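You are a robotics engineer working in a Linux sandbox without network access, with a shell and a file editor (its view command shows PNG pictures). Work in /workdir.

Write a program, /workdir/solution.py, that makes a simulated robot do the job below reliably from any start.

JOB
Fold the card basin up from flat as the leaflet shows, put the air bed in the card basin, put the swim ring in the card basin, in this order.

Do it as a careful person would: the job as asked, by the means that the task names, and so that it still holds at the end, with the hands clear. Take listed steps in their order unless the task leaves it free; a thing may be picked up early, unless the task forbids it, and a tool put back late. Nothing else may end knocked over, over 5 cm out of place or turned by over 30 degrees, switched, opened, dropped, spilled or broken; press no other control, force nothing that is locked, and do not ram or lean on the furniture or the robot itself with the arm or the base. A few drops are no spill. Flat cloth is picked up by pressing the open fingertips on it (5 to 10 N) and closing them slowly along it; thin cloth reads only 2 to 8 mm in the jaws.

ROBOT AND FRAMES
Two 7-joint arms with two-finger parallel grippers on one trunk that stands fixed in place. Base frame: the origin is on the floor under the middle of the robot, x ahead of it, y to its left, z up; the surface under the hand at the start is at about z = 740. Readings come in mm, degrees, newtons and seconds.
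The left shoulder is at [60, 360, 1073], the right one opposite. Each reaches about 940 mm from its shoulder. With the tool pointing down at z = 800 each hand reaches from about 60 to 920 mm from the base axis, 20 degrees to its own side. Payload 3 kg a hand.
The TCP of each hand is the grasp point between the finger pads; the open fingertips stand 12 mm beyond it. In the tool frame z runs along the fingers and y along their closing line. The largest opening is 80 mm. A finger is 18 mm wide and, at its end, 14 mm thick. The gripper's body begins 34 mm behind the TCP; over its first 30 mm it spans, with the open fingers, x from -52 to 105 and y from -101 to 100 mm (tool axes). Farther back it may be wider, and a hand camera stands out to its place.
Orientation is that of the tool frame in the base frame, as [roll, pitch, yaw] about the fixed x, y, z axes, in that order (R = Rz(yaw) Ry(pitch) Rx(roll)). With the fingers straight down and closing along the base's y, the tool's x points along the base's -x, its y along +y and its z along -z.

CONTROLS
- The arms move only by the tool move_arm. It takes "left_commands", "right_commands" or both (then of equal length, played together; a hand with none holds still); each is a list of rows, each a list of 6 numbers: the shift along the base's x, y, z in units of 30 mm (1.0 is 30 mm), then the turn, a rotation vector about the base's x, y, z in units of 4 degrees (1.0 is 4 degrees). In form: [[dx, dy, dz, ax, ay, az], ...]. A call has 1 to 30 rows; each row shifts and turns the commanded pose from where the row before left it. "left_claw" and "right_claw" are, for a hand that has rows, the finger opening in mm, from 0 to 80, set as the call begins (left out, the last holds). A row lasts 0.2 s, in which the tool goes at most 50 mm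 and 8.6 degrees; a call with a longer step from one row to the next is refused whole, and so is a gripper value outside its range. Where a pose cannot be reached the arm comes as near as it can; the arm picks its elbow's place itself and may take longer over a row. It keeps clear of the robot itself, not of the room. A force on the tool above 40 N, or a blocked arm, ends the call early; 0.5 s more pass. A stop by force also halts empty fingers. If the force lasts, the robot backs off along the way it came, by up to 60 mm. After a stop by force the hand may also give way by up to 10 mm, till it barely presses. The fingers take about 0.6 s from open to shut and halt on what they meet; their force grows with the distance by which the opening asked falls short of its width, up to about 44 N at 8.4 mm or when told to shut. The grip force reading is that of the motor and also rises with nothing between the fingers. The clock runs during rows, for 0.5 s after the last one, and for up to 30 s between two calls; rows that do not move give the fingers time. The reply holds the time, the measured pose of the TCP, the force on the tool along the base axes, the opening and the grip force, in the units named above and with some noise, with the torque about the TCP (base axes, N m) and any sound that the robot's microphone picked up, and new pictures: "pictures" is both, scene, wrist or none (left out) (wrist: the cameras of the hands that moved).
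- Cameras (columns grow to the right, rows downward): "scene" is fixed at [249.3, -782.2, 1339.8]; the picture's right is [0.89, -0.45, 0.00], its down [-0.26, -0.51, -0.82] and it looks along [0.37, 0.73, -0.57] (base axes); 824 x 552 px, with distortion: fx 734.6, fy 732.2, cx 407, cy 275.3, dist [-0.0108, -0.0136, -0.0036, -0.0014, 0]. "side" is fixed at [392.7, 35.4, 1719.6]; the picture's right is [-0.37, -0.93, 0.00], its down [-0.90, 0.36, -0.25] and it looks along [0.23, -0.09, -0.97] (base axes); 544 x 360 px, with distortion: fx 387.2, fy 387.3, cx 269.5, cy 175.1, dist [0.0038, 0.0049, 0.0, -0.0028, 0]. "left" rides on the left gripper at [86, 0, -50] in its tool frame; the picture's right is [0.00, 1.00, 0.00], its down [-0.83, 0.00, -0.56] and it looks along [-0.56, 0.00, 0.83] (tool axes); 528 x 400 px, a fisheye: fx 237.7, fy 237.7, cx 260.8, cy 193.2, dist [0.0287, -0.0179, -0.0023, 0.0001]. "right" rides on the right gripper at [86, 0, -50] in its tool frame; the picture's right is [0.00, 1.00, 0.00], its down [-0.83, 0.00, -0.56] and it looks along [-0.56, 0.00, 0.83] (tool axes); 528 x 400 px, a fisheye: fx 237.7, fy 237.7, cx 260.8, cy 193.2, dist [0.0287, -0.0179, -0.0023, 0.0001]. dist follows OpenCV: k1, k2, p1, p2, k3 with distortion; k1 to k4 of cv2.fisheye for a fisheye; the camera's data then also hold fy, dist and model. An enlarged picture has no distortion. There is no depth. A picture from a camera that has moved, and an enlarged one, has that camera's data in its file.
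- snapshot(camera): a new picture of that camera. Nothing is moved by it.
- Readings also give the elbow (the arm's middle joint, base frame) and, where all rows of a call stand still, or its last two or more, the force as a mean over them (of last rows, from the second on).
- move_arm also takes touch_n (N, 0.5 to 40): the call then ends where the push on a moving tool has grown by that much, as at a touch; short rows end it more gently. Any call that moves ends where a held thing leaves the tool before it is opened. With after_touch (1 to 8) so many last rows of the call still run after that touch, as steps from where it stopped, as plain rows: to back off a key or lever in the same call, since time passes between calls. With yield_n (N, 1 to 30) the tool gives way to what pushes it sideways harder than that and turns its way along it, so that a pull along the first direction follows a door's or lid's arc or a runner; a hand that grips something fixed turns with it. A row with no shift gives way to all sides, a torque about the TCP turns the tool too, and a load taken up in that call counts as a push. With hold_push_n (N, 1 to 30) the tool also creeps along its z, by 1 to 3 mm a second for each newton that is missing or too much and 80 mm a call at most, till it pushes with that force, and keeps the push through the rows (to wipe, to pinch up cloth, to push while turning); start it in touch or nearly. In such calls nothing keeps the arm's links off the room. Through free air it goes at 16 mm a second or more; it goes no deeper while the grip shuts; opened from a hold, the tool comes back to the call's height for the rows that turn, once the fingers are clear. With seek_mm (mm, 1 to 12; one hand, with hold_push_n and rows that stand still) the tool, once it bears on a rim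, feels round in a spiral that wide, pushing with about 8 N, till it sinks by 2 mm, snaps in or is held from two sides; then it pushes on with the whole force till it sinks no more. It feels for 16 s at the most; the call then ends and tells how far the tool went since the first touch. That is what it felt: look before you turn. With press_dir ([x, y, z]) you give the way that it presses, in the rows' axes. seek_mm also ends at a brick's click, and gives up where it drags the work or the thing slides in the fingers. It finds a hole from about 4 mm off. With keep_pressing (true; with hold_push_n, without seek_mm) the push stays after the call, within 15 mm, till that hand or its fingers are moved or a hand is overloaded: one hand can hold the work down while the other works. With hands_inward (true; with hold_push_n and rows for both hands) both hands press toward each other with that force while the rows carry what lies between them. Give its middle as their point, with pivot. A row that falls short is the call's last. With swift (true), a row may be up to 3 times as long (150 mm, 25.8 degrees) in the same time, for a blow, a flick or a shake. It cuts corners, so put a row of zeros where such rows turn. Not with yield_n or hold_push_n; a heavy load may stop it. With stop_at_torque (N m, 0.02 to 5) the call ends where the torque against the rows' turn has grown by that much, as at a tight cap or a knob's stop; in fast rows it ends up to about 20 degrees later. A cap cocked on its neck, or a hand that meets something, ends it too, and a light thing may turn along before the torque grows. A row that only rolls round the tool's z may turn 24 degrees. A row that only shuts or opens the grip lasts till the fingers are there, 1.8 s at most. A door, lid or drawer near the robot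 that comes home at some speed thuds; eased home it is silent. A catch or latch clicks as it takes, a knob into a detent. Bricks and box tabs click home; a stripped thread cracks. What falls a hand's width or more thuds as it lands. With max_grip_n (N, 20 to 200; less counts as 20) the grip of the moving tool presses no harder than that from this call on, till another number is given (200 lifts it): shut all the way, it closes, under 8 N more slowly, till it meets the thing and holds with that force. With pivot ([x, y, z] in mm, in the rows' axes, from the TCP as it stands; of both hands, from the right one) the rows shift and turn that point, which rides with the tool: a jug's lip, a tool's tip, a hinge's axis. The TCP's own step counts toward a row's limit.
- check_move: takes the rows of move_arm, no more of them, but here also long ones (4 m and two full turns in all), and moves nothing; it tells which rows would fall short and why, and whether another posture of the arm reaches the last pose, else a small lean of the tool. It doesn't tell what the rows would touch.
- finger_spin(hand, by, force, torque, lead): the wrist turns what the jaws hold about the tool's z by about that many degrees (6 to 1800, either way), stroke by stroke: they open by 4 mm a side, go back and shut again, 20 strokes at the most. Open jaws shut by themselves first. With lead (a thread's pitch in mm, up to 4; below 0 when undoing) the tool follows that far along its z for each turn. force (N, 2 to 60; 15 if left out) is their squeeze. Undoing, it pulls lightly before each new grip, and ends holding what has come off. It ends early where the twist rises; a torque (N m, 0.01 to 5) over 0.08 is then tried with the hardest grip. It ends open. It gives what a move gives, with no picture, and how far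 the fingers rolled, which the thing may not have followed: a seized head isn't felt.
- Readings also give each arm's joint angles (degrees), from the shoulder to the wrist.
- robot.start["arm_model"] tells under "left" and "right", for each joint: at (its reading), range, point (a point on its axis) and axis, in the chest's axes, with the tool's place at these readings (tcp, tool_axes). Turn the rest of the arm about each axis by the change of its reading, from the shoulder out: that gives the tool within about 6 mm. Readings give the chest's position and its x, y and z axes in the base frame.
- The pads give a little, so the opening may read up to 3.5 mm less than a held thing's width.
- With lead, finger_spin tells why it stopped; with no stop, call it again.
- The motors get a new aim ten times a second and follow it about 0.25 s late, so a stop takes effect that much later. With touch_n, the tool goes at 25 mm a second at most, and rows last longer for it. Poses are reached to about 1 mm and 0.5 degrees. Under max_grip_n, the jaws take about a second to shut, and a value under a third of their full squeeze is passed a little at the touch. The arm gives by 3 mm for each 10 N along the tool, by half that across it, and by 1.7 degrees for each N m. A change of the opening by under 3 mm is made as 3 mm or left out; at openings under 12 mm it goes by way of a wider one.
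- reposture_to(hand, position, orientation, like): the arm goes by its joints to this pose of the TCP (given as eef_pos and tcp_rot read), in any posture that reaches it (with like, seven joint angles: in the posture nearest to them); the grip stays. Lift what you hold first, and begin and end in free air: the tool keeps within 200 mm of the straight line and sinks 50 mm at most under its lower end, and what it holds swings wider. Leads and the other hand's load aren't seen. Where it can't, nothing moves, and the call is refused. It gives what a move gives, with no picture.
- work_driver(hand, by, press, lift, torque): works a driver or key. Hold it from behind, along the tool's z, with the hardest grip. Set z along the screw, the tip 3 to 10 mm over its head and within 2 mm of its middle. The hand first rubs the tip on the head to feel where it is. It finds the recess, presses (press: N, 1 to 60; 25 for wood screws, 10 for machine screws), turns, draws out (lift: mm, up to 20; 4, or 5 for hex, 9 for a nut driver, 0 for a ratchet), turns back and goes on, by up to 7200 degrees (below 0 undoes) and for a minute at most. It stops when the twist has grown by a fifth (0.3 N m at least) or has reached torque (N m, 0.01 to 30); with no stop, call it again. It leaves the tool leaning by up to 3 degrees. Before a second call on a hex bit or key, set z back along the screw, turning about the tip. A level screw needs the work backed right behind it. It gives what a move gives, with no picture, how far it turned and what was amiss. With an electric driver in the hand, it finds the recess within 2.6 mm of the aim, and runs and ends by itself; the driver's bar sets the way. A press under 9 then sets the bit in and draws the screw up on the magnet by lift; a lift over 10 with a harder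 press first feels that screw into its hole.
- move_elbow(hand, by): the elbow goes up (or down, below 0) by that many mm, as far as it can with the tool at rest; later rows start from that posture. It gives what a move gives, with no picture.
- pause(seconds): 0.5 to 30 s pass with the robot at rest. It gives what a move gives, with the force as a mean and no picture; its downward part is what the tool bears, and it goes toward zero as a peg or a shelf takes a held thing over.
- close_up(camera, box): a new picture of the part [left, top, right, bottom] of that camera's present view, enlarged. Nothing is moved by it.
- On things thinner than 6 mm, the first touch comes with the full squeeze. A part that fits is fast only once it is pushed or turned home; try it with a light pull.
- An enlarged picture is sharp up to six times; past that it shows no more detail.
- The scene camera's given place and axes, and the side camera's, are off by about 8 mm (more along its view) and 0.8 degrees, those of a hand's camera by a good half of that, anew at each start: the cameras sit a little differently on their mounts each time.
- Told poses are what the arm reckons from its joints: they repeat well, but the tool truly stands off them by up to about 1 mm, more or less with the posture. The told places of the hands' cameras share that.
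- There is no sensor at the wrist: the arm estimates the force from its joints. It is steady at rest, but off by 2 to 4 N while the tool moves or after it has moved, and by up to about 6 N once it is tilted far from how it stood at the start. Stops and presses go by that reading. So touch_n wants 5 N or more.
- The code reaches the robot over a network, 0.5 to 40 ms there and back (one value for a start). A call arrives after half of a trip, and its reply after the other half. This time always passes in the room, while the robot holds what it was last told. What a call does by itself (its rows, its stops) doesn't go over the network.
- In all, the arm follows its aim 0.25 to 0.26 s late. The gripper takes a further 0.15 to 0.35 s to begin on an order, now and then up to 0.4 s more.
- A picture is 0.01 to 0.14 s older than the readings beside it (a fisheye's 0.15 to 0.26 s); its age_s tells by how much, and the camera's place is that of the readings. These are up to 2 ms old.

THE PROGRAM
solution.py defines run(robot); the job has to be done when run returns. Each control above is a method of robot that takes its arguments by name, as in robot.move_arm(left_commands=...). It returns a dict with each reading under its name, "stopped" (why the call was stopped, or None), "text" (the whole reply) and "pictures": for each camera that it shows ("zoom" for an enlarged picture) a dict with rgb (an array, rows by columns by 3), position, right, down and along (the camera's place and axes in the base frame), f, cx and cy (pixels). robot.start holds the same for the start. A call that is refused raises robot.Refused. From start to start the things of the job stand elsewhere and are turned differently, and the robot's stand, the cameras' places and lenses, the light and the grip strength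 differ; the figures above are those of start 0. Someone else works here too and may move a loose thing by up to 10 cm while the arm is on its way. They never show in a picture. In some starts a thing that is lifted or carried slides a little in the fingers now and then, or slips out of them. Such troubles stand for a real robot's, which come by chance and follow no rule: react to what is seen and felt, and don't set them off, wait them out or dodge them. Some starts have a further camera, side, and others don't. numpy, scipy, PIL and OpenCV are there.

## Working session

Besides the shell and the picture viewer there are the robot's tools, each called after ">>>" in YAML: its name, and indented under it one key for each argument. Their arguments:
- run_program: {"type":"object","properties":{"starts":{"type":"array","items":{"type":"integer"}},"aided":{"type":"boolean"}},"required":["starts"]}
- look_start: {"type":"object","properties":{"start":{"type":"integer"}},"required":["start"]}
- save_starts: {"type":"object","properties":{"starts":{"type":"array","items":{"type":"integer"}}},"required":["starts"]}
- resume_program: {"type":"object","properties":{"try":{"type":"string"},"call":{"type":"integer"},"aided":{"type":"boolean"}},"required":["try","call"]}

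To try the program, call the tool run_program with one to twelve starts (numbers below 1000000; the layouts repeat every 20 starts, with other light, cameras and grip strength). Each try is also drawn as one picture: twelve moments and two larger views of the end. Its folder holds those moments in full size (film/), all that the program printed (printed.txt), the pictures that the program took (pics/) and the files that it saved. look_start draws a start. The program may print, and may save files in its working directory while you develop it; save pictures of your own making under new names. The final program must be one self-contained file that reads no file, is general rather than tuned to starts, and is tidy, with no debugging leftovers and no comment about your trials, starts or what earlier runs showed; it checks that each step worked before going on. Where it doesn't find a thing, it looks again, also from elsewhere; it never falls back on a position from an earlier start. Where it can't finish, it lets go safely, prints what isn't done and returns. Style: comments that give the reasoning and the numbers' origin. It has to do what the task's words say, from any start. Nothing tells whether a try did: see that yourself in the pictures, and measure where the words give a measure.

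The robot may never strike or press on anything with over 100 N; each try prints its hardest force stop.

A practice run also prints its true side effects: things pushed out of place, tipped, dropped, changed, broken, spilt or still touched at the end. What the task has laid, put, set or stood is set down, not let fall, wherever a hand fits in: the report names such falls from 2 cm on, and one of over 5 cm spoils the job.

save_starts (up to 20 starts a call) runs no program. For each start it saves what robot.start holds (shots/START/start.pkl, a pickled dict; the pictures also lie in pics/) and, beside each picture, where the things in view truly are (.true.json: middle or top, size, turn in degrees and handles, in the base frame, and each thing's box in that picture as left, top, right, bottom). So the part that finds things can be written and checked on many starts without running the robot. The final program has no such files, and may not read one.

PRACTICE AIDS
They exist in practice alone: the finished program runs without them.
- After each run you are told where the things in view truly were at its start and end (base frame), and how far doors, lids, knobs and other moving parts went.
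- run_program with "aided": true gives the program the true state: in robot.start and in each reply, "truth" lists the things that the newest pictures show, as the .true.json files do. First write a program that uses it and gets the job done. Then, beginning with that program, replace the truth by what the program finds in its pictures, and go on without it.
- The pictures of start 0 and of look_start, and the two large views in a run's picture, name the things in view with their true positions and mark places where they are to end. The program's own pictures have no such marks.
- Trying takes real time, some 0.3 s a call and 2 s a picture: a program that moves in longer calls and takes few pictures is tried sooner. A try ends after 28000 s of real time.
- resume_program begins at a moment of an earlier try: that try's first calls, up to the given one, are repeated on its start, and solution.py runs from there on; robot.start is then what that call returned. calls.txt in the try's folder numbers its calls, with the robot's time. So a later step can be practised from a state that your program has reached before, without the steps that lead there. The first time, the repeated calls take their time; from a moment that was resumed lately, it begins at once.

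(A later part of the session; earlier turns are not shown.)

```bash
cd /workdir; cat dev/lib.py; echo ------; cat dev/steps.py; echo ------; cat solution.py; echo -----; cat dev/kin.py; cat dev/cam.py; cat pl; cat v2
```

```text
import numpy as np, cv2, time
from scipy.spatial.transform import Rotation as Rot
np.set_printoptions(precision=1, suppress=True, linewidth=200)
A=np.array
import builtins, kin
_log=open('log.txt','w')
def print(*a):
    builtins.print(*a,file=_log); _log.flush()
def I(v): return '('+','.join(f'{x:.0f}'.replace('-0','0') for x in v)+')'
def rot(axis,deg):
    a=A(axis,float); return Rot.from_rotvec(a/np.linalg.norm(a)*np.radians(deg)).as_matrix()
DOWN=np.diag([-1.,1,-1])
Z=A([0,0,1.])
def down(yaw): return rot(Z,yaw)@DOWN
def split(h,R):
    ax=np.cross(-Z,R[:,2]); n=np.linalg.norm(ax)
    t=ax/n*np.degrees(np.arctan2(n,-R[2,2])) if n>1e-9 else np.zeros(3)
    x=Rot.from_rotvec(-t,degrees=True).apply(-R[:,0]); mid=50 if h=='right' else -50
    return t,(np.degrees(np.arctan2(x[1],x[0]))-mid+180)%360-180+mid
class Abort(Exception): pass
class Bot:
    def __init__(s,robot):
        s.r=robot; s.last=robot.start; s.cmd={}; s.parts={}
        for h in('left','right'): s.sync(h)
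        s.note(robot.start)
    def pose(s,h):
        return A(s.last[h+'_eef_pos'],float), Rot.from_euler('xyz',s.last[h+'_tcp_rot'],degrees=True).as_matrix()
    def sync(s,h): s.cmd[h]=s.pose(h)
    def note(s,r):
        for t in r.get('truth') or []:
            if 'top' in t: continue
            s.parts[t['name']]=dict(t,t=r.get('t'))
    def rows(s,h,way,step=20,turn=6):
        p,R=s.cmd[h]; out=[]
        for w in way:
            q,Q=A(w[0],float),(R if w[1] is None else w[1])
            (t0,y0),(t1,y1)=split(h,R),split(h,Q)
            n=w[2] if len(w)>2 else max(1,int(np.ceil(max(np.linalg.norm(q-p)/step,np.hypot(np.linalg.norm(t1-t0),y1-y0)/turn))))
            for k in range(1,n+1):
                S=Rot.from_rotvec(t0+(t1-t0)*k/n,degrees=True).as_matrix()@down(y0+(y1-y0)*k/n)
                out.append(list((q-p)/n/30)+list(Rot.from_matrix(S@R.T).as_rotvec(degrees=True)/4)); R=S
            p,R=q,Q
        return [[float(v) for v in r] for r in out],(p,R)
    def move(s,step=20,turn=6,say='',claw=None,resync=True,**kw):
        rows={};end={}
        for h in('left','right'):
            if h in kw: rows[h],end[h]=s.rows(h,kw.pop(h),step,turn)
        n=max(len(v) for v in rows.values())
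        for h in rows: rows[h]+= [[0.]*6]*(n-len(rows[h]))
        for i in range(0,n,30):
            a={h+'_commands':rows[h][i:i+30] for h in rows}
            if claw is not None and i==0:
                for h in rows:
                    c=claw.get(h) if isinstance(claw,dict) else claw
                    if c is not None: a[h+'_claw']=float(c)
            k=dict(kw)
            if i+30<n: k.pop('pictures',None)
            s.last=r=s.r.move_arm(**a,**k); s.note(r)
            if r['stopped'] or 'out of reach' in r['text']: break
        for h in rows:
            s.cmd[h]=end[h]
            if ((r['stopped'] or 'out of reach' in r['text']) and resync) or 'hold_push_n' in kw or 'yield_n' in kw: s.sync(h)
        extra=[l for l in r['text'].split('\n') if not l.startswith(('left_','right_','t:','chest','left joints','right joints','stops so far'))]
        print(f"[{r['t']:.1f}] {say}", *[f"{h[0]}: p{I(r[h+'_eef_pos'])} e{I(A(r[h+'_eef_pos'])-end[h][0])} F{I(r[h+'_contact_force'])} w{r[h+'_gripper_width']:.0f} s{kin.swivel(h,r[h+'_joint angles']):.0f}{I(r[h+'_joint angles'][3:6])}" for h in rows], '|'.join(extra)[:200]) if say or extra else 0
        if 'out of reach' in r['text'] or (r['stopped'] and 'touch_n' not in kw): raise Abort()
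        return r
    def look(s,cam='side',say=''):
        r=s.r.snapshot(camera=cam); s.note(r)
        s.angles(r,say)
        return r
    def angles(s,r,say=''):
        o=[]
        for t in sorted(r['truth'],key=lambda t:t['name']):
            if 'now' in t: o.append(''.join(w[0] for w in t['name'].split()[2:])+f"={t['now']:.0f}")
            elif t['name']=='card basin' and 'centre' in t: o.append(f"{t['centre']} yaw {t['yaw']} tilt {t['tilt']}")
        print('    ',say,' '.join(o))
    def card(s):
        t=s.parts['card basin']; c=A(t['centre'],float); yaw=(t['yaw']-90+90)%180-90
        return c,yaw
    def ang(s,name):
        return s.parts['card basin '+name]['now']
    def frame(s):
        # finer card pose from the mean of several parts
        c,yaw=s.card()
        try:
            a=A(s.parts['card basin left outer wall']['pivot']);b=A(s.parts['card basin right outer wall']['pivot'])
            d=a-b
            if d[1]<0: d=-d
            y2=np.degrees(np.arctan2(-d[0],d[1]))
            if abs(y2-yaw)<1.5: yaw=(y2+yaw)/2; c=(c+a+b)/3
        except KeyError: pass
        Q=rot(Z,yaw)
        return (lambda x,y,z: A([c[0],c[1],740.])+Q@A([x,y,z],float)),Q,yaw
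X=A([1.,0,0]); Y=A([0,1.,0])
def drag(b,goal,V=120):
    def poses(c,yaw,z):
        Q=rot(Z,yaw)
        return dict(left=[(A([c[0],c[1],z])+Q@A([0,V,0]),down(yaw-90))],right=[(A([c[0],c[1],z])+Q@A([0,-V,0]),down(yaw+90))])
    first=True
    for k in range(3):
        P,Q,yaw=b.frame(); c=P(0,0,0)[:2]
        if np.linalg.norm(c-goal)<4 and abs(yaw)<1.5: break
        if first: b.move(**poses(c,yaw,900),claw=80,step=30,turn=8); first=False
        b.move(**{h:[v[0],(v[0][0]-10*Z,v[0][1],3)] for h,v in poses(c,yaw,760).items()},step=30)
        n=int(max(4,np.linalg.norm(goal-c)/8,abs(yaw)/3))
        way={h:[poses(c+(goal-c)*t,yaw*(1-t),750)[h][0]+(1,) for t in np.linspace(0,1,n+1)[1:]] for h in('left','right')}
        b.move(**way)
        b.move(**poses(goal,0,775))
        b.look('side')
------
from lib import *
class Crease:
    """origin O, outward e, hand yaw"""
    def __init__(s,O,e,yaw): s.O,s.e,s.yaw=O,e,yaw
    def d(s,th): t=np.radians(th); return np.cos(t)*s.e+np.sin(t)*Z
    def n(s,th): return s.d(th+90)
    def R(s,th): return rot(np.cross(s.e,Z),th-90)@down(s.yaw)
    def grip(s,th,r=34): return s.O+r*s.d(th),s.R(th)
    def pad(s,E,th,w,depth,over=0): return E+(w/2+over)*s.n(th)-(depth-12)*s.d(th),s.R(th)
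def stay(b,h): return {h:[(b.cmd[h][0],None)]}
def hold(b,h,p,R,deep=5.5,claw=60):
    tcp=p-12*R[:,2]+Z*(.5+9*abs(R[2,0]))
    b.move(**{h:[(tcp+70*Z,R),(tcp+5*Z,R)]},claw=claw,step=25,turn=8)
    b.move(**{h:[(tcp,R,3),(tcp-deep*Z,R,7)]},say='hold')
def long_wall(b,dwell=0,turn_to=None,rel=80):
    P,Q,yaw=b.frame(); V=-55
    C=Crease(P(-68.5,V,1),-Q[:,0],yaw+90); T=68
    E=lambda th: C.O+46.5*C.d(th)-C.n(th)
    s=C.pad(E(0),T,60,16,-4)
    b.move(right=[(b.cmd['right'][0]*[1,1,0]+[0,0,830],None),(s[0]+45*C.d(T),s[1])],claw=60,step=25,turn=8)
    hold(b,'left',P(0,40,2),rot(Q[:,0],-12)@down(yaw-90))
    H=stay(b,'left')
    b.move(right=[s,C.pad(E(0),T,60,16,0)+(2,)],**H,say='under')
    b.move(right=[C.pad(E(t),T,60,16+min(t,40)/10,1)+(1,) for t in range(4,69,4)],**H,say='lift')
    b.look()
    g=lambda off,n: (C.grip(T)[0]+off*C.n(T),C.R(T),n)
    b.move(right=[g(20,3)],**H)
    b.move(right=[g(20,3),g(10,3)],**H,claw={'right':42},say='narrow')
    b.move(right=[g(10,3),g(0,3)],**H,claw={'right':22},say='narrow')
    b.move(right=[g(0,4)],**H,claw={'right':0},say='grip')
    b.move(left=[(b.cmd['left'][0]+60*Z,None),(A([450,520,1000.]),down(-90))],step=25)
    b.look()
    b.move(right=[C.grip(t)+(1,) for t in range(T+6,123,6)],say='fold')
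    b.look()
    for k in range(dwell): b.r.pause(seconds=30)
    b.move(right=[C.grip(t)+(1,) for t in range(114,89,-6)])
    if turn_to is not None:
        c0=P(0,0,0); c1=A([turn_to[0],turn_to[1],740.])
        def at(t,up,th):
            a=yaw+(-180-yaw)*t; Qa=rot(Z,a)
            return Crease(c0+(c1-c0)*t+Qa@A([-68.5,V,1+up]),-Qa[:,0],a+90)
        b.move(right=[at(0,0,0).grip(75),at(0,30,0).grip(57)+(5,)],say='lift'); b.look()
        b.move(right=[at(t,30,0).grip(57)+(1,) for t in np.linspace(0,1,31)[1:]],say='turn'); b.look()
        C=at(1,0,0)
        b.move(right=[at(1,8,0).grip(65)+(3,),C.grip(70)+(3,)],say='down'); b.look()
    b.move(right=[C.grip(rel),C.grip(rel)+(3,)],say=f'relax'); print(b.last['right_torque']); 
    b.move(right=[C.grip(rel)+(3,)],claw=50)
    b.move(right=[C.grip(rel,110)]); b.look()
SGN={'left':1,'right':-1}; OTHER={'left':'right','right':'left'}
def posture(b,h,p,R,sw):
    q,e=kin.ik(h,p,R,sw,A([-30,40,50,130,-60*(sw>10),40,-10.]))
    print('   like',h,I(q),round(e,1))
    b.last=b.r.reposture_to(hand=h,position=list(p),orientation=list(Rot.from_matrix(R).as_euler('xyz',degrees=True)),like=[float(v) for v in q]); b.cmd[h]=(p,R)
def ready(b,h,sw=50,yaw=None):
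    p=A([480,SGN[h]*220,900.]); R=down(-90*SGN[h] if yaw is None else yaw)
    b.move(**{h:[(A([*b.cmd[h][0][:2],max(850,b.cmd[h][0][2])]),None),(p,R)]},step=35,turn=8)
    posture(b,h,p,R,sw)
def part_at(b,p,word):
    c=[t for n,t in b.parts.items() if n.endswith(word) and 'now' in t]
    return min(c,key=lambda t:np.linalg.norm(A(t['centre'])-p))['now']
def wall_angle(b,P,side):
    c=[t for n,t in b.parts.items() if n.endswith(('front wall','back wall'))]
    return min(c,key=lambda t:np.linalg.norm(A(t['centre'])-P(80*side,0,20)))['now']
def grip_wall(b,h,v):
    P,Q,yaw=b.frame(); psi=wall_angle(b,P,-1)
    C=Crease(P(-68.5,v,1),-Q[:,0],yaw-90*SGN[h])
    b.move(**{h:[C.grip(psi,130),C.grip(psi)]},claw=36,step=25,turn=8)
    b.move(**{h:[C.grip(psi)+(4,)]},claw=0,say='grip wall')
    return C,psi
def ear_pose(P,Q,side,eps,phi,psi=76,w=30,chi0=40):
    C=Crease(P(side*68.5,eps*98,1),side*Q[:,0],0); d,n,ev=C.d(psi),C.n(psi),eps*Q[:,1]
    e=lambda a: np.cos(np.radians(a))*ev+np.sin(np.radians(a))*n
    chi=chi0+phi*(90-chi0)/90; m=e(chi-90)
    p=C.O+38*e(phi)+1.5*e(phi-90)-(w/2+14)*e(chi)+9*m
    low=p[2]-(w/2+14)*abs(e(chi)[2])-9*abs(m[2])
    return p+d*((745-low)/d[2]+12),np.stack([m,np.cross(-d,m),-d],1)
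def ear(b,h,side,w=30,last=45,fine=False):
    P,Q,yaw=b.frame(); eps=SGN[h]; o=OTHER[h]; H=stay(b,o)
    at=lambda phi: ear_pose(P,Q,side,eps,phi,psi=80)
    p,R=at(0); p=p+side*Q[:,0]*(46*np.cos(np.radians(wall_angle(b,P,side)))-3)
    up=lambda p,R: (A([p[0],p[1],815]),down(split(h,R)[1]))
    b.move(**{h:[up(p,R),(p,R)]},**H,claw={h:w},step=20,turn=8,say='down')
    p,R=at(90); ev=eps*Q[:,1]
    way=[at(0)+(2,)]+[at(a)+(1,) for a in np.arange(7.5,91,7.5)]+[(p-last*ev,R,8)]
    if fine:
        for i in range(0,len(way),4): b.move(**{h:way[i:i+4]},**H,say='ear'); b.look()
    else: b.move(**{h:way},**H,say='ear'); b.look()
    b.move(**{h:[(p+15*ev,R,8),up(p+15*ev,R)]},**H,say='back'); b.look()
def hold_floor(b,o,hv=70):
    P,Q,yaw=b.frame(); hold(b,o,P(0,SGN[o]*hv,2),down(yaw-90*SGN[o]),deep=5,claw=76)
class End:
    def __init__(s,P,Q,yaw,eps): s.P,s.Q,s.yaw,s.eps=P,Q,yaw,eps
    def at(s,b,z,lam,k=0):
        # fingertip point k along the closing line (outward +) at (b,z)
        l=np.radians(lam); d=A([np.sin(l),np.cos(l)]); c=A([np.cos(l),-np.sin(l)])
        T=A([b,z])+12*d-k*c
        return s.P(0,s.eps*(101+T[0]),T[1]),rot(s.Q[:,0],-s.eps*lam)@down(s.yaw)
def e2(a): return A([np.cos(np.radians(a)),np.sin(np.radians(a))])
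def flap_point(tilt,t1,dr,r):
    return A([-202,0])+202*e2(tilt)+e2(tilt+90)+47*e2(tilt+t1)+5*e2(tilt+(t1+dr)/2)+r*e2(tilt+dr)
def end_wall(b,h,fine=True,err=0,errz=0,dwell=6,W=50,TILT=10):
    P,Q,yaw=b.frame(); eps=SGN[h]; o=OTHER[h]; E=End(lambda u,v,z:P(u,v+eps*err,z+errz),Q,yaw,eps)
    C,psi=grip_wall(b,o,-eps*65); piv=P(0,-eps*101,0); p0,R0=C.grip(psi)
    def tl(a): S=rot(Q[:,0],eps*a); return piv+S@(p0-piv),S@R0
    def pad(tilt,t1,dr,lam,depth=16,gap=1): return E.at(*(flap_point(tilt,t1,dr,45.6)-depth*e2(90-lam)+gap*e2(-lam)),lam,W/2)
    def grip(t1,dr,r=25): return E.at(*flap_point(0,t1,dr,r),90-dr)
    def go(say,**kw):
        if o not in kw: kw.update(stay(b,o))
        b.move(**kw,say=say)
        if fine: b.look()
    b.move(**{o:[tl(a)+(1,) for a in np.linspace(0,TILT,7)[1:]]},say='tilt'); b.look()
    go('under',**{h:[pad(TILT,0,0,35,-40,5),pad(TILT,0,0,35,16,5),pad(TILT,0,0,35)+(2,)]},claw={h:W},step=20,turn=8)
    T=[(7,7,13,35),(4,15,30,33),(0,30,48,28)]
    go('lower',**{o:[tl(t[0])+(3,) for t in T],h:[pad(*t)+(3,) for t in T]+[grip(50,65)+(3,)]})
    go('grip',**{h:[b.cmd[h]+(1,)]},claw={h:0})
    go('h1',**{h:[grip(60,75)+(2,),grip(70,88)+(2,)]})
    go('fold',**{h:[grip(t1,dr)+(2,) for t1,dr in((60,92),(50,96),(40,100),(30,105),(20,110),(10,115))]})
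    if dwell: b.r.pause(seconds=dwell)
    go('relax',**{h:[grip(20,100)+(3,),grip(28,88)+(3,)]})
    go('release',**{h:[b.cmd[h]+(3,)]},claw={h:40})
    go('away',**{h:[grip(28,88,60),E.at(70,85,20,-34),E.at(65,64,35,-34)]})
    for bb,z in((35,67),(10,67),(-10,65)): go(f'in {bb}',**{h:[E.at(bb,z,35,-34)+(4,)]})
    go('O',**{h:[E.at(12,32,33,20)+(4,)]})
    go('lean',**{h:[E.at(13,30,17,20)+(4,)]})
    go('upright',**{h:[E.at(17,27,0,20)+(4,)]})
    go('24',**{h:[b.cmd[h]+(1,)]},claw={h:24})
    go('down',**{h:[E.at(-2.5,9,0)+(5,)]})
    go('shut',**{h:[b.cmd[h]+(1,)]},claw={h:0}); print(b.last[h+'_grip_force'])
    go('open',**{h:[b.cmd[h]+(3,)]},claw={h:30,o:30})
    b.move(**{k:[(b.cmd[k][0]-70*b.cmd[k][1][:,2],None)] for k in (h,o)})
------
import sys; sys.path.insert(0,'/workdir/dev')
from steps import *
def run(robot):
    b=Bot(robot)
    try: go(b)
    except Abort: b.look('scene','ABORT')
def go(b):
    b.look('side')
    ready(b,'left',70,0)
    end_wall(b,'left')
    ready(b,'right'); ready(b,'left'); b.look(); b.look('scene')
-----
import numpy as np, pickle
from scipy.spatial.transform import Rotation as Rot
from scipy.optimize import least_squares
A=np.array
M=pickle.load(open('/workdir/shots/11/start.pkl','rb'))['arm_model']
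def fk(h,q):
    m=M[h]; R=np.eye(3); t=A([0,0,1073.]); P=[];X=[]
    for p,a,d in zip(A(m['point']),A(m['axis']),A(q)-m['at']):
        P.append(R@p+t); X.append(R@a)
        S=Rot.from_rotvec(a/np.linalg.norm(a)*np.radians(d)).as_matrix()
        t=t+R@(p-S@p); R=R@S
    return R@A(m['tcp'])+t,R@A(m['tool_axes']).T,A(P),A(X)
def swivel(h,q):
    _,_,P,_=fk(h,q); u=P[4]-P[0]; u/=np.linalg.norm(u); e=P[3]-P[0]; e-=u*(e@u)
    up=A([0,0,1.])-u*u[2]; up/=np.linalg.norm(up); left=np.cross(up,u)
    return np.degrees(np.arctan2(e@left,e@up))*(1 if h=='left' else -1)
def ik(h,p,R,sw,q0=None):
    m=M[h]; lo,hi=A(m['range']).T
    def f(q):
        t,S,_,_=fk(h,q)
        return np.r_[t-p,3*Rot.from_matrix(S@R.T).as_rotvec(degrees=True),.5*(swivel(h,q)-sw)]
    r=least_squares(f,np.clip(m['at'] if q0 is None else q0,lo+1,hi-1),bounds=(lo,hi))
    return r.x,np.abs(r.fun[:6]).max()
if __name__=='__main__':
    np.set_printoptions(precision=0,suppress=True,linewidth=200)
    D=lambda y: Rot.from_euler('z',y,degrees=True).as_matrix()@np.diag([-1.,1,-1])
    for h,s in(('left',1),('right',-1)):
        for p in ([470,260*s,900],[449,82*s,754],[350,100*s,754]):
            for sw in (-20,0,20,35,50):
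                q,e=ik(h,A(p,float),D(-90*s),sw); t,S,P,X=fk(h,q)
                print(h,p,sw,q,round(e,1),'elbow',P[3],'plate',P[5]-110*X[5])
        if h=='left': print()
import numpy as np, cv2
def project(pic, pts):
    d=np.asarray(pts,float)-pic['position']
    x,y,z=d@pic['right'],d@pic['down'],d@pic['along']
    k=pic.get('dist'); f=pic['f']; fy=pic.get('fy',f)
    if pic.get('model')=='fisheye':
        r=np.hypot(x,y)+1e-9; t=np.arctan2(r,z); t2=t*t
        td=t*(1+t2*(k[0]+t2*(k[1]+t2*(k[2]+t2*k[3]))))
        u,v=x/r*td,y/r*td; ok=t<1.15
    else:
        ok=z>1; z=np.where(ok,z,1); u,v=x/z,y/z
        if k is not None:
            r2=u*u+v*v; ok&=r2<1.2; g=1+r2*(k[0]+r2*(k[1]+r2*k[4]))
            u,v=u*g+2*k[2]*u*v+k[3]*(r2+2*u*u), v*g+k[2]*(r2+2*v*v)+2*k[3]*u*v
    return np.stack([pic['cx']+f*u,pic['cy']+fy*v],-1),ok
def topview(pic,x0,x1,y0,y1,mm=2,z=741):
    xs=np.arange(x1,x0,-mm); ys=np.arange(y1,y0,-mm)
    X,Y=np.meshgrid(xs,ys,indexing='ij')
    uv,ok=project(pic,np.stack([X,Y,np.full(X.shape,float(z))],-1))
    uv[~ok]=-100
    return cv2.remap(pic['rgb'],uv[...,0].astype('f4'),uv[...,1].astype('f4'),cv2.INTER_LINEAR)
#!/bin/bash
d=$(ls -d runs/*/ | tail -1); sed -e 's/stopped in row \([0-9]*\) ([a-z]* hand): the force on the tool changed by as much.*/TOUCH \1/' -e 's/ [a-z]*=-\?[01]\b//g' -e 's/ e(-\?[01],-\?[01],-\?[01])//g' -e 's/\.0\([],]\| \)/\1/g' -e 's/ tilt 0//' -e 's/[lr]: p([^)]*) \(e([^)]*) \)\?F(\([^)]*\)) w\(7[67]\|2\) s[^ ]*/H(\2)/' -e 's/^  */  /' $d/log.txt | uniq | cut -c1-${1:-200}
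#!/bin/bash
# last side + last scene picture of the newest run, side by side
d=$(ls -d runs/*/ | tail -1)
python3 - "$d" "$@" <<'P'
import cv2,glob,sys,numpy as np
d=sys.argv[1]; pats=sys.argv[2:] or ['side','scene']
ims=[]
for p in pats:
    k=-1
    if ':' in p: p,k=p.split(':'); k=int(k)
    f=sorted(glob.glob(d+'pics/*'+p+'*.png'))[k] if not p.startswith('film') else sorted(glob.glob(d+'film/*.png'))[k]
    a=cv2.imread(f); ims.append(cv2.resize(a,(int(a.shape[1]*400/a.shape[0]),400),interpolation=cv2.INTER_AREA))
rows=[np.hstack(ims[i:i+2]) for i in range(0,len(ims),2)]; w=max(r.shape[1] for r in rows)
cv2.imwrite('tmp/v.png',np.vstack([np.pad(r,((0,0),(0,w-r.shape[1]),(0,0))) for r in rows]))
P
```

```bash
cd /workdir; ls runs | tail -50; ls start0/pics; cat start0/pics/000_left.json | head -50
```

```text
002_start11
003_start6
004_start14
005_start14
006_start14
007_start14
008_start14
009_start14
010_start14
011_start14
012_start14
013_start11
014_start2
015_start11
016_start12
017_start11
018_start11
019_start11
020_start11
021_start11
022_start11
023_start11
024_start11
025_start11
026_start11
027_start11
028_start11
029_start11
030_start11
031_start11
032_start11
033_start11
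034_start11
035_start11
036_start11
037_start11
038_start11
039_start11
040_start11
000_left.json
000_left.png
000_right.json
000_right.png
000_scene.json
000_scene.png
000_side.json
000_side.png
{"position": [531.8, 163.3, 1055.8], "right": [0.0, 1.0, 0.0007], "down": [0.8271, -0.0004, 0.562], "along": [0.562, 0.0006, -0.8271], "f": 237.7, "cx": 260.8, "cy": 193.2, "fy": 237.7, "dist": [0.0287, -0.0179, -0.0023, 0.0001], "model": "fisheye", "age_s": 0.164}
```

```bash
cd /workdir; ./pl; ls runs/040_start11 runs/040_start11/film runs/040_start11/pics; cat runs/040_start11/calls.txt | tail -50
```

```text
  [409, 23, 741] yaw 90 bw=71 fw=61 lbe=78 lfe=77 rbe=78 rfe=77
  like left (-73,69,92,141,-76,75,67) 0.0
[255.9] grip wall H(-1,1,0) 
[257.6] tilt H(-2,0,0) 
  [408, 21, 759] yaw 90 tilt 10 bw=71 fw=61 lbe=77 lfe=76 low=9 rbe=78 rfe=77
[260.2] under l: p(409,194,803) F(-1,1,-1) w50 s81(153,-90,40) H(-1,0,0) 
  [408, 21, 759] yaw 90 tilt 10 bw=71 fw=61 lbe=77 lfe=76 low=9 rbe=78 rfe=77
[263.2] lower l: p(409,173,814) F(-1,2,-2) w50 s77(152,-92,47) H(0,0,0) 
  [408, 23, 742] yaw 90 tilt 1 bw=72 fw=61 lbe=77 lfe=76 rbe=78 rfe=77 riw=8 row=32 rwt=9
[264.6] grip H(-1,2,-1) r: p(329,-42,773) F(0,-1,-1) w2 s35(147,-102,44) 
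  [408, 22, 741] yaw 90 bw=71 fw=61 lbe=77 lfe=76 rbe=78 rfe=77 riw=8 row=48 rwt=9
[266] h1 H(-1,2,2) r: p(329,-42,773) F(0,0,-1) w2 s35(147,-102,44) 
  [408, 22, 741] yaw 90 bw=71 fw=60 lbe=77 lfe=76 rbe=81 rfe=77 riw=10 row=68 rwt=11
[269] fold H(0,0,2) r: p(329,-42,773) F(0,0,-1) w2 s35(147,-102,44) 
  [408, 22, 741] yaw 90 bw=71 fw=60 lbe=77 lfe=76 rbe=78 rfe=77 riw=82 row=11 rwt=22
[277.3] relax H(1,1,1) r: p(329,-42,773) F(0,-2,0) w2 s35(147,-102,44) 
  [408, 22, 741] yaw 90 bw=71 fw=60 lbe=77 lfe=76 rbe=78 rfe=77 riw=50 row=27 rwt=11
[278.9] release l: p(408,170,804) F(0,0,0) w40 s66(148,-89,62) H(0,0,0) 
  [408, 23, 741] yaw 90 bw=71 fw=60 lbe=77 lfe=76 rbe=78 rfe=77 riw=47 row=28 rwt=9
[281.3] away l: p(410,224,794) F(0,0,0) w40 s82(153,-89,43) H(0,0,-1) 
  [408, 23, 741] yaw 90 bw=71 fw=60 lbe=77 lfe=76 rbe=78 rfe=77 riw=47 row=28 rwt=9
[282.6] in 35 l: p(409,194,797) F(0,0,1) w40 s79(152,-91,38) H(-1,-1,-1) 
  [408, 23, 741] yaw 90 bw=71 fw=60 lbe=77 lfe=76 rbe=78 rfe=77 riw=61 row=31 rwt=13
[284] in 10 l: p(409,169,798) F(-1,2,0) w40 s79(151,-94,38) H(0,-1,-1) 
  [408, 23, 741] yaw 90 bw=71 fw=60 lbe=77 lfe=76 rbe=78 rfe=77 riw=73 row=45 rwt=16
[285.4] in -10 l: p(409,150,796) F(0,2,1) w40 s81(150,-96,38) H(-1,-2,-2) 
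  [408, 22, 741] yaw 90 bw=71 fw=62 lbe=77 lfe=76 rbe=80 rfe=91 riw=78 row=60 rwt=18
[286.8] O l: p(409,127,794) F(-1,2,6) w40 s77(148,-97,36) H(0,-1,0) 
  [408, 22, 741] yaw 90 bw=72 fw=66 lbe=77 lfe=76 rbe=111 rfe=123 riw=74 row=84 rwt=18
[288.2] lean l: p(409,119,797) e(0,-2,10) F(-2,-1,25) w41 s71(147,-95,48) H(4,-1,1) 
  [408, 22, 741] yaw 90 bw=75 fw=72 lbe=77 lfe=76 rbe=123 rfe=136 riw=74 row=92 rwt=16
[289.4] upright l: p(409,114,802) e(0,-7,23) F(2,-2,7) w40 s68(146,-91,53) H(-2,0,-3) stopped in row 4 (left hand): the force on the tool passed its limit at 50 N (the readings are from after the stop
  ABORT [409, 21, 741] yaw 89 bw=74 fw=70 lbe=77 lfe=76 rbe=117 rfe=128 riw=69 row=94 rwt=15
runs/040_start11:
calls.txt
film
film.png
log.txt
pics
printed.txt
solution.py

runs/040_start11/film:
00_246s.png
01_246s.png
02_246s.png
03_246s.png
04_260s.png
05_260s.png
06_276s.png
07_276s.png
08_289s.png
09_289s.png
10_289s.png
11_289s.png

runs/040_start11/pics:
137_scene.json
137_scene.png
138_side.json
138_side.png
144_side.json
144_side.png
147_side.json
147_side.png
149_side.json
149_side.png
151_side.json
151_side.png
153_side.json
153_side.png
155_side.json
155_side.png
159_side.json
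159_side.png
161_side.json
161_side.png
163_side.json
163_side.png
165_side.json
165_side.png
167_side.json
167_side.png
169_side.json
169_side.png
171_side.json
171_side.png
173_side.json
173_side.png
175_scene.json
175_scene.png
96 228.0 s move_arm
97 228.0 s snapshot
98 231.3 s move_arm
99 236.2 s move_arm
100 236.3 s snapshot
101 239.0 s move_arm
102 239.0 s snapshot
103 240.4 s move_arm
104 242.3 s move_arm
105 243.2 s reposture_to
106 244.5 s move_arm
107 245.5 s reposture_to
108 245.6 s snapshot
109 245.6 s snapshot
110 245.7 s snapshot
111 248.8 s move_arm
112 250.6 s reposture_to
113 254.2 s move_arm
114 255.9 s move_arm
115 257.6 s move_arm
116 257.7 s snapshot
117 260.2 s move_arm
118 260.3 s snapshot
119 263.2 s move_arm
120 263.3 s snapshot
121 264.6 s move_arm
122 264.6 s snapshot
123 266.0 s move_arm
124 266.0 s snapshot
125 269.0 s move_arm
126 269.0 s snapshot
127 275.5 s pause
128 277.3 s move_arm
129 277.3 s snapshot
130 278.9 s move_arm
131 278.9 s snapshot
132 281.3 s move_arm
133 281.3 s snapshot
134 282.6 s move_arm
135 282.7 s snapshot
136 284.0 s move_arm
137 284.1 s snapshot
138 285.4 s move_arm
139 285.4 s snapshot
140 286.8 s move_arm
141 286.8 s snapshot
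142 288.2 s move_arm
143 288.2 s snapshot
144 289.4 s move_arm
145 289.4 s snapshot
```

View /workdir/runs/040_start11/film.png

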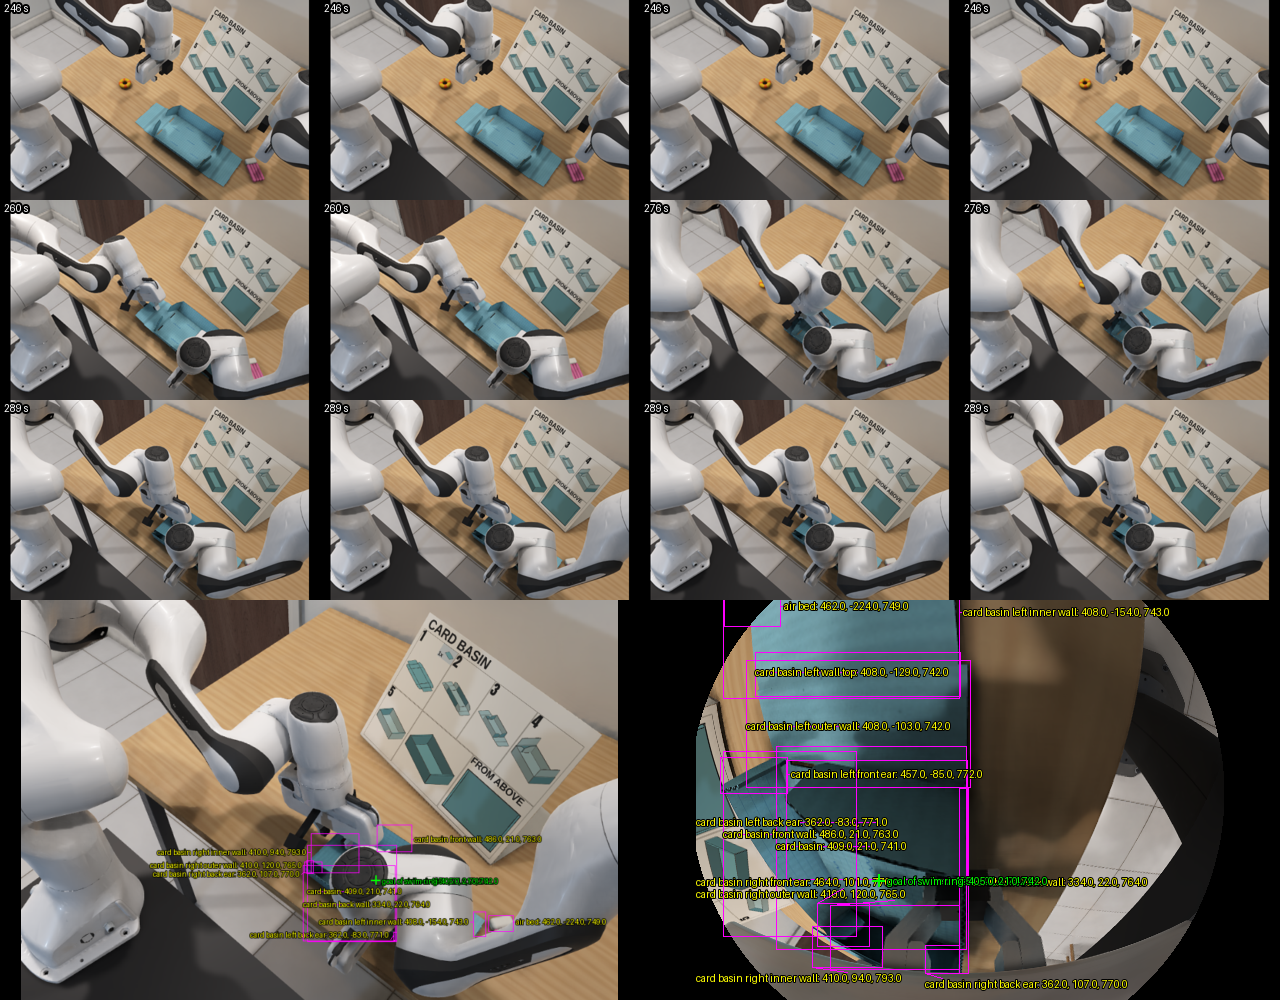

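```bash
cd /workdir; for r in 023 024 025 033 034 035 036; do echo "== $r"; sed -n '7,$p' runs/${r}_start11/solution.py; done; head -60 runs/023_start11/log.txt | cut -c1-170
```

```text
== 023
def go(b):
    b.look('side')
    g=A([275+20+68.5,42])
    drag(b,g)
    long_wall(b,0,g)
    b.move(right=[(A([400,-100,900.]),down(90))],step=25,turn=8)
    b.look()
    long_wall(b,2,None,90)
    b.look('scene')
== 024
def go(b):
    b.look('side')
    ready(b,'right'); ready(b,'left'); b.look()
    C,psi=grip_wall(b,'left',40)
    C.O=C.O+A([85,-23,0])
    b.move(left=[C.grip(psi)],step=10,say='slide')
    b.move(left=[C.grip(psi)+(3,)],claw=36); b.move(left=[C.grip(psi,120)]); b.look()
    ears(b,'right'); b.look()
    ears(b,'left',150,0)
    ready(b,'right'); ready(b,'left'); b.look(); b.look('scene')
== 025
        print(t,*[f"{h} {I(b.last[h+'_joint angles'])} sw {kin.swivel(h,b.last[h+'_joint angles']):.0f}" for h in SGN])
    sw('start')
    b.move(left=[(b.cmd['left'][0]+100*Z,None)],right=[(b.cmd['right'][0]+100*Z,None)]); sw('up')
    for h in SGN:
        p=A([470,260.*SGN[h],900]); R=down(-90*SGN[h]); q,_=kin.ik(h,p,R,35)
        b.last=robot.reposture_to(hand=h,position=list(p),orientation=list(Rot.from_matrix(R).as_euler('xyz',degrees=True)),like=list(q)); b.sync(h); print(b.last['t'])
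    sw('reposture')
    b.move(left=[(A([449,62,860]),None)],right=[(A([449,-73,860]),None)],say='in'); sw('in')
    b.move(left=[(A([449,62,860]),None,30)],right=[(A([400,-73,860]),rot(Y,-18)@down(90))],say='lean'); sw('lean')
    b.move(right=[(A([470,-260,900]),down(90))])
    b.move(left=[(A([449,62,860]),down(-20)),(A([349,162,860]),down(-90)),(A([549,162,860]),down(-120)),(A([449,62,860]),down(-90))],say='about'); sw('about')
== 033
def go(b):
    h='right'
    def m(p,R,say):
        r=b.move(right=[(A(p,float),R)],step=25,turn=8); q=r[h+'_joint angles']; print(say,round(r['t'],1),I(q),round(kin.swivel(h,q)))
    L=rot(Y,-14)
    m([400,-150,850],down(90),'a')
    m([300,-80,830],down(90),'b')
    m([250,-77,830],down(90),'c')
    m([250,-77,830],L@down(90),'lean')
    for y in (80,70,60,50,40): m([250,-77,830],L@down(y),f'yaw{y}')
    m([250,-77,830],L@down(90),'yaw90')
    m([400,-150,850],down(90),'a')
    for by in (-30,-30,60):
        r=b.r.move_elbow(hand=h,by=by); q=r[h+'_joint angles']; print('elbow',by,round(r['t'],1),I(q),round(kin.swivel(h,q)),r['text'][-150:].replace('\n','|'))
    ready(b,'right'); 
    m([250,-77,830],L@down(90),'lean')
    m([250,-77,830],L@down(40),'40')
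== 034
def go(b):
    b.look('side')
    hold_floor(b,'left')
    p=b.cmd['left'][0]
    b.move(left=[(p+2.5*Z,None,2),(p+A([52,-20,2.5]),None,10),(p+A([52,-20,0]),None,3)],say='slide'); b.look()
    ear(b,'right',-1)
    ear(b,'right',1)
    b.move(left=[(b.cmd['left'][0]+80*Z,None)],step=25)
    ready(b,'right'); ready(b,'left'); b.look(); b.look('scene')
    hold_floor(b,'right',55)
    ear(b,'left',-1)
    ear(b,'left',1)
    b.move(right=[(b.cmd['right'][0]+80*Z,None)],step=25)
    ready(b,'right'); ready(b,'left'); b.look(); b.look('scene')
== 035
def go(b):
    b.look('side')
    P,Q,yaw=b.frame()
    C=Crease(P(-68.5,-55,1),-Q[:,0],yaw+90)
    b.move(right=[C.grip(t)+(1,) for t in range(114,83,-6)])
    C.O=C.O+A([50,-20,0])
    b.move(right=[C.grip(82)+(8,),C.grip(82)+(2,)],say='slide')
    b.move(right=[C.grip(82)+(3,)],claw=50)
    b.move(right=[C.grip(82,110)]); b.look()
    ready(b,'right'); ready(b,'left'); b.look()
    hold_floor(b,'left')
    ear(b,'right',-1)
    ear(b,'right',1)
    b.move(left=[(b.cmd['left'][0]+80*Z,None)],step=25)
    ready(b,'right'); ready(b,'left'); b.look(); b.look('scene')
    hold_floor(b,'right',55)
    ear(b,'left',-1)
    ear(b,'left',1)
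    b.move(right=[(b.cmd['right'][0]+80*Z,None)],step=25)
    ready(b,'right'); ready(b,'left'); b.look(); b.look('scene')
== 036
def go(b):
    b.look('side')
    hold_floor(b,'right',55)
    ear(b,'left',-1,fine=True)
    ear(b,'left',1)
    b.move(right=[(b.cmd['right'][0]+80*Z,None)],step=25)
    ready(b,'right'); ready(b,'left'); b.look(); b.look('scene')
      [484.0, 42.0, 741.0] yaw -94.0 tilt 0 bw=-0 lbe=0 lfe=0 liw=0 low=0 lwt=0 rbe=0 rfe=0 riw=0 row=0 rwt=0
      [376.0, 43.0, 741.0] yaw -91.0 tilt 0 bw=0 fw=0 lbe=0 lfe=0 liw=-0 low=-0 lwt=0 rbe=0 rfe=0 riw=-0 row=-0 rwt=0
      [366.0, 42.0, 741.0] yaw -90.0 tilt 0 bw=0 fw=0 lbe=0 lfe=0 liw=-0 low=-0 lwt=0 rbe=0 rfe=0 riw=-0 row=-0 rwt=0
[20.2] hold l: p(366,85,756) e(0,1,5) F(-5,0,15) w60 
[21.7] under l: p(366,85,756) e(0,1,5) F(-4,0,15) w60 r: p(280,-12,748) e(-1,1,0) F(0,1,-2) w60 
[25.7] lift l: p(368,85,756) e(2,1,5) F(2,2,12) w60 r: p(310,-12,789) e(-1,1,1) F(-4,1,-1) w60 
      [370.0, 42.0, 741.0] yaw -89.0 tilt 0 bw=0 fw=63 lbe=0 lfe=0 liw=-0 low=0 lwt=0 rbe=0 rfe=0 riw=-0 row=0 rwt=0
[29.0] narrow l: p(368,85,756) e(2,1,5) F(2,2,12) w59 r: p(294,-13,777) e(0,0,1) F(-2,1,-1) w42 
[31.2] narrow l: p(368,85,756) e(2,1,5) F(2,2,12) w59 r: p(285,-12,773) e(0,1,1) F(-1,0,-1) w22 
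[32.9] grip l: p(367,85,756) e(1,0,5) F(0,1,13) w60 r: p(286,-11,776) e(1,2,3) F(1,0,5) w2 
      [368.0, 41.0, 741.0] yaw -90.0 tilt 0 bw=0 fw=67 lbe=0 lfe=0 liw=-0 low=0 lwt=0 rbe=0 rfe=0 riw=-0 row=0 rwt=0
[40.4] fold r: p(316,-12,773) e(1,1,4) F(1,-2,8) w2 
      [365.0, 40.0, 741.0] yaw -90.0 tilt 0 bw=0 fw=122 lbe=0 lfe=0 liw=-0 low=0 lwt=0 rbe=0 rfe=0 riw=-0 row=0 rwt=0
[44.2] lift r: p(279,-12,800) e(0,1,1) F(0,0,0) w2 
      [368.0, 39.0, 758.0] yaw -90.0 tilt 8 bw=0 fw=49 lbe=0 lfe=0 liw=-0 low=0 lwt=0 rbe=0 rfe=0 riw=-0 row=0 rwt=0
[50.8] turn r: p(451,98,800) e(0,1,1) F(0,-1,-1) w2 
      [362.0, 46.0, 756.0] yaw 90.0 tilt 10 bw=0 fw=47 lbe=0 lfe=0 liw=-0 low=0 lwt=0 rbe=0 rfe=0 riw=-0 row=0 rwt=0
[52.5] down r: p(444,98,778) e(1,1,5) F(-1,-2,8) w2 
      [362.0, 46.0, 741.0] yaw 90.0 tilt 0 bw=0 fw=69 lbe=0 lfe=0 liw=-0 low=0 lwt=0 rbe=0 rfe=0 riw=-0 row=0 rwt=0
[54.1] relax r: p(438,98,779) e(0,1,5) F(0,0,7) w2 
[-0.04, 0.03, -0.1]
      [362.0, 46.0, 741.0] yaw 90.0 tilt 0 bw=0 fw=61 lbe=0 lfe=0 liw=-0 low=0 lwt=0 rbe=0 rfe=0 riw=-0 row=0 rwt=0
      [362.0, 46.0, 741.0] yaw 90.0 tilt 0 bw=0 fw=61 lbe=0 lfe=0 liw=-0 low=0 lwt=0 rbe=0 rfe=0 riw=-0 row=0 rwt=0
[73.7] hold l: p(363,90,756) e(0,2,5) F(-3,2,15) w60 
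[75.2] under l: p(363,90,756) e(1,2,5) F(-3,3,16) w60 r: p(277,-9,748) e(0,0,0) F(-2,-1,0) w60 
[79.2] lift l: p(364,90,756) e(2,2,5) F(1,1,14) w60 r: p(306,-9,789) e(-1,0,1) F(-4,-2,0) w60 
      [366.0, 46.0, 741.0] yaw 91.0 tilt 0 bw=64 fw=61 lbe=0 lfe=0 liw=-0 low=0 lwt=0 rbe=0 rfe=0 riw=-0 row=0 rwt=0
[82.5] narrow l: p(365,90,756) e(2,2,5) F(1,1,13) w60 r: p(291,-9,777) e(0,0,0) F(-2,2,-1) w42 
[85.0] narrow l: p(365,90,756) e(2,2,5) F(1,1,13) w60 r: p(282,-9,774) e(1,0,1) F(0,0,0) w22 
[86.8] grip l: p(364,90,756) e(1,2,5) F(0,0,14) w60 r: p(282,-9,775) e(1,1,3) F(1,1,5) w2 
      [365.0, 45.0, 741.0] yaw 90.0 tilt 0 bw=67 fw=60 lbe=0 lfe=0 liw=-0 low=0 lwt=0 rbe=0 rfe=0 riw=-0 row=0 rwt=0
[94.3] fold r: p(313,-9,773) e(1,0,3) F(1,-2,7) w2 
      [361.0, 44.0, 741.0] yaw 90.0 tilt 0 bw=122 fw=60 lbe=0 lfe=0 liw=-0 low=0 lwt=0 rbe=0 rfe=0 riw=-0 row=0 rwt=0
[158.3] relax r: p(294,-9,779) e(1,0,4) F(0,0,6) w2 
[-0.12, 0.02, 0.0]
      [363.0, 43.0, 741.0] yaw 90.0 tilt 0 bw=72 fw=60 lbe=0 lfe=-0 liw=-0 low=0 lwt=0 rbe=0 rfe=0 riw=-0 row=0 rwt=0
      [363.0, 43.0, 741.0] yaw 90.0 tilt 0 bw=72 fw=60 lbe=0 lfe=-0 liw=-0 low=0 lwt=0 rbe=0 rfe=0 riw=-0 row=0 rwt=0
```

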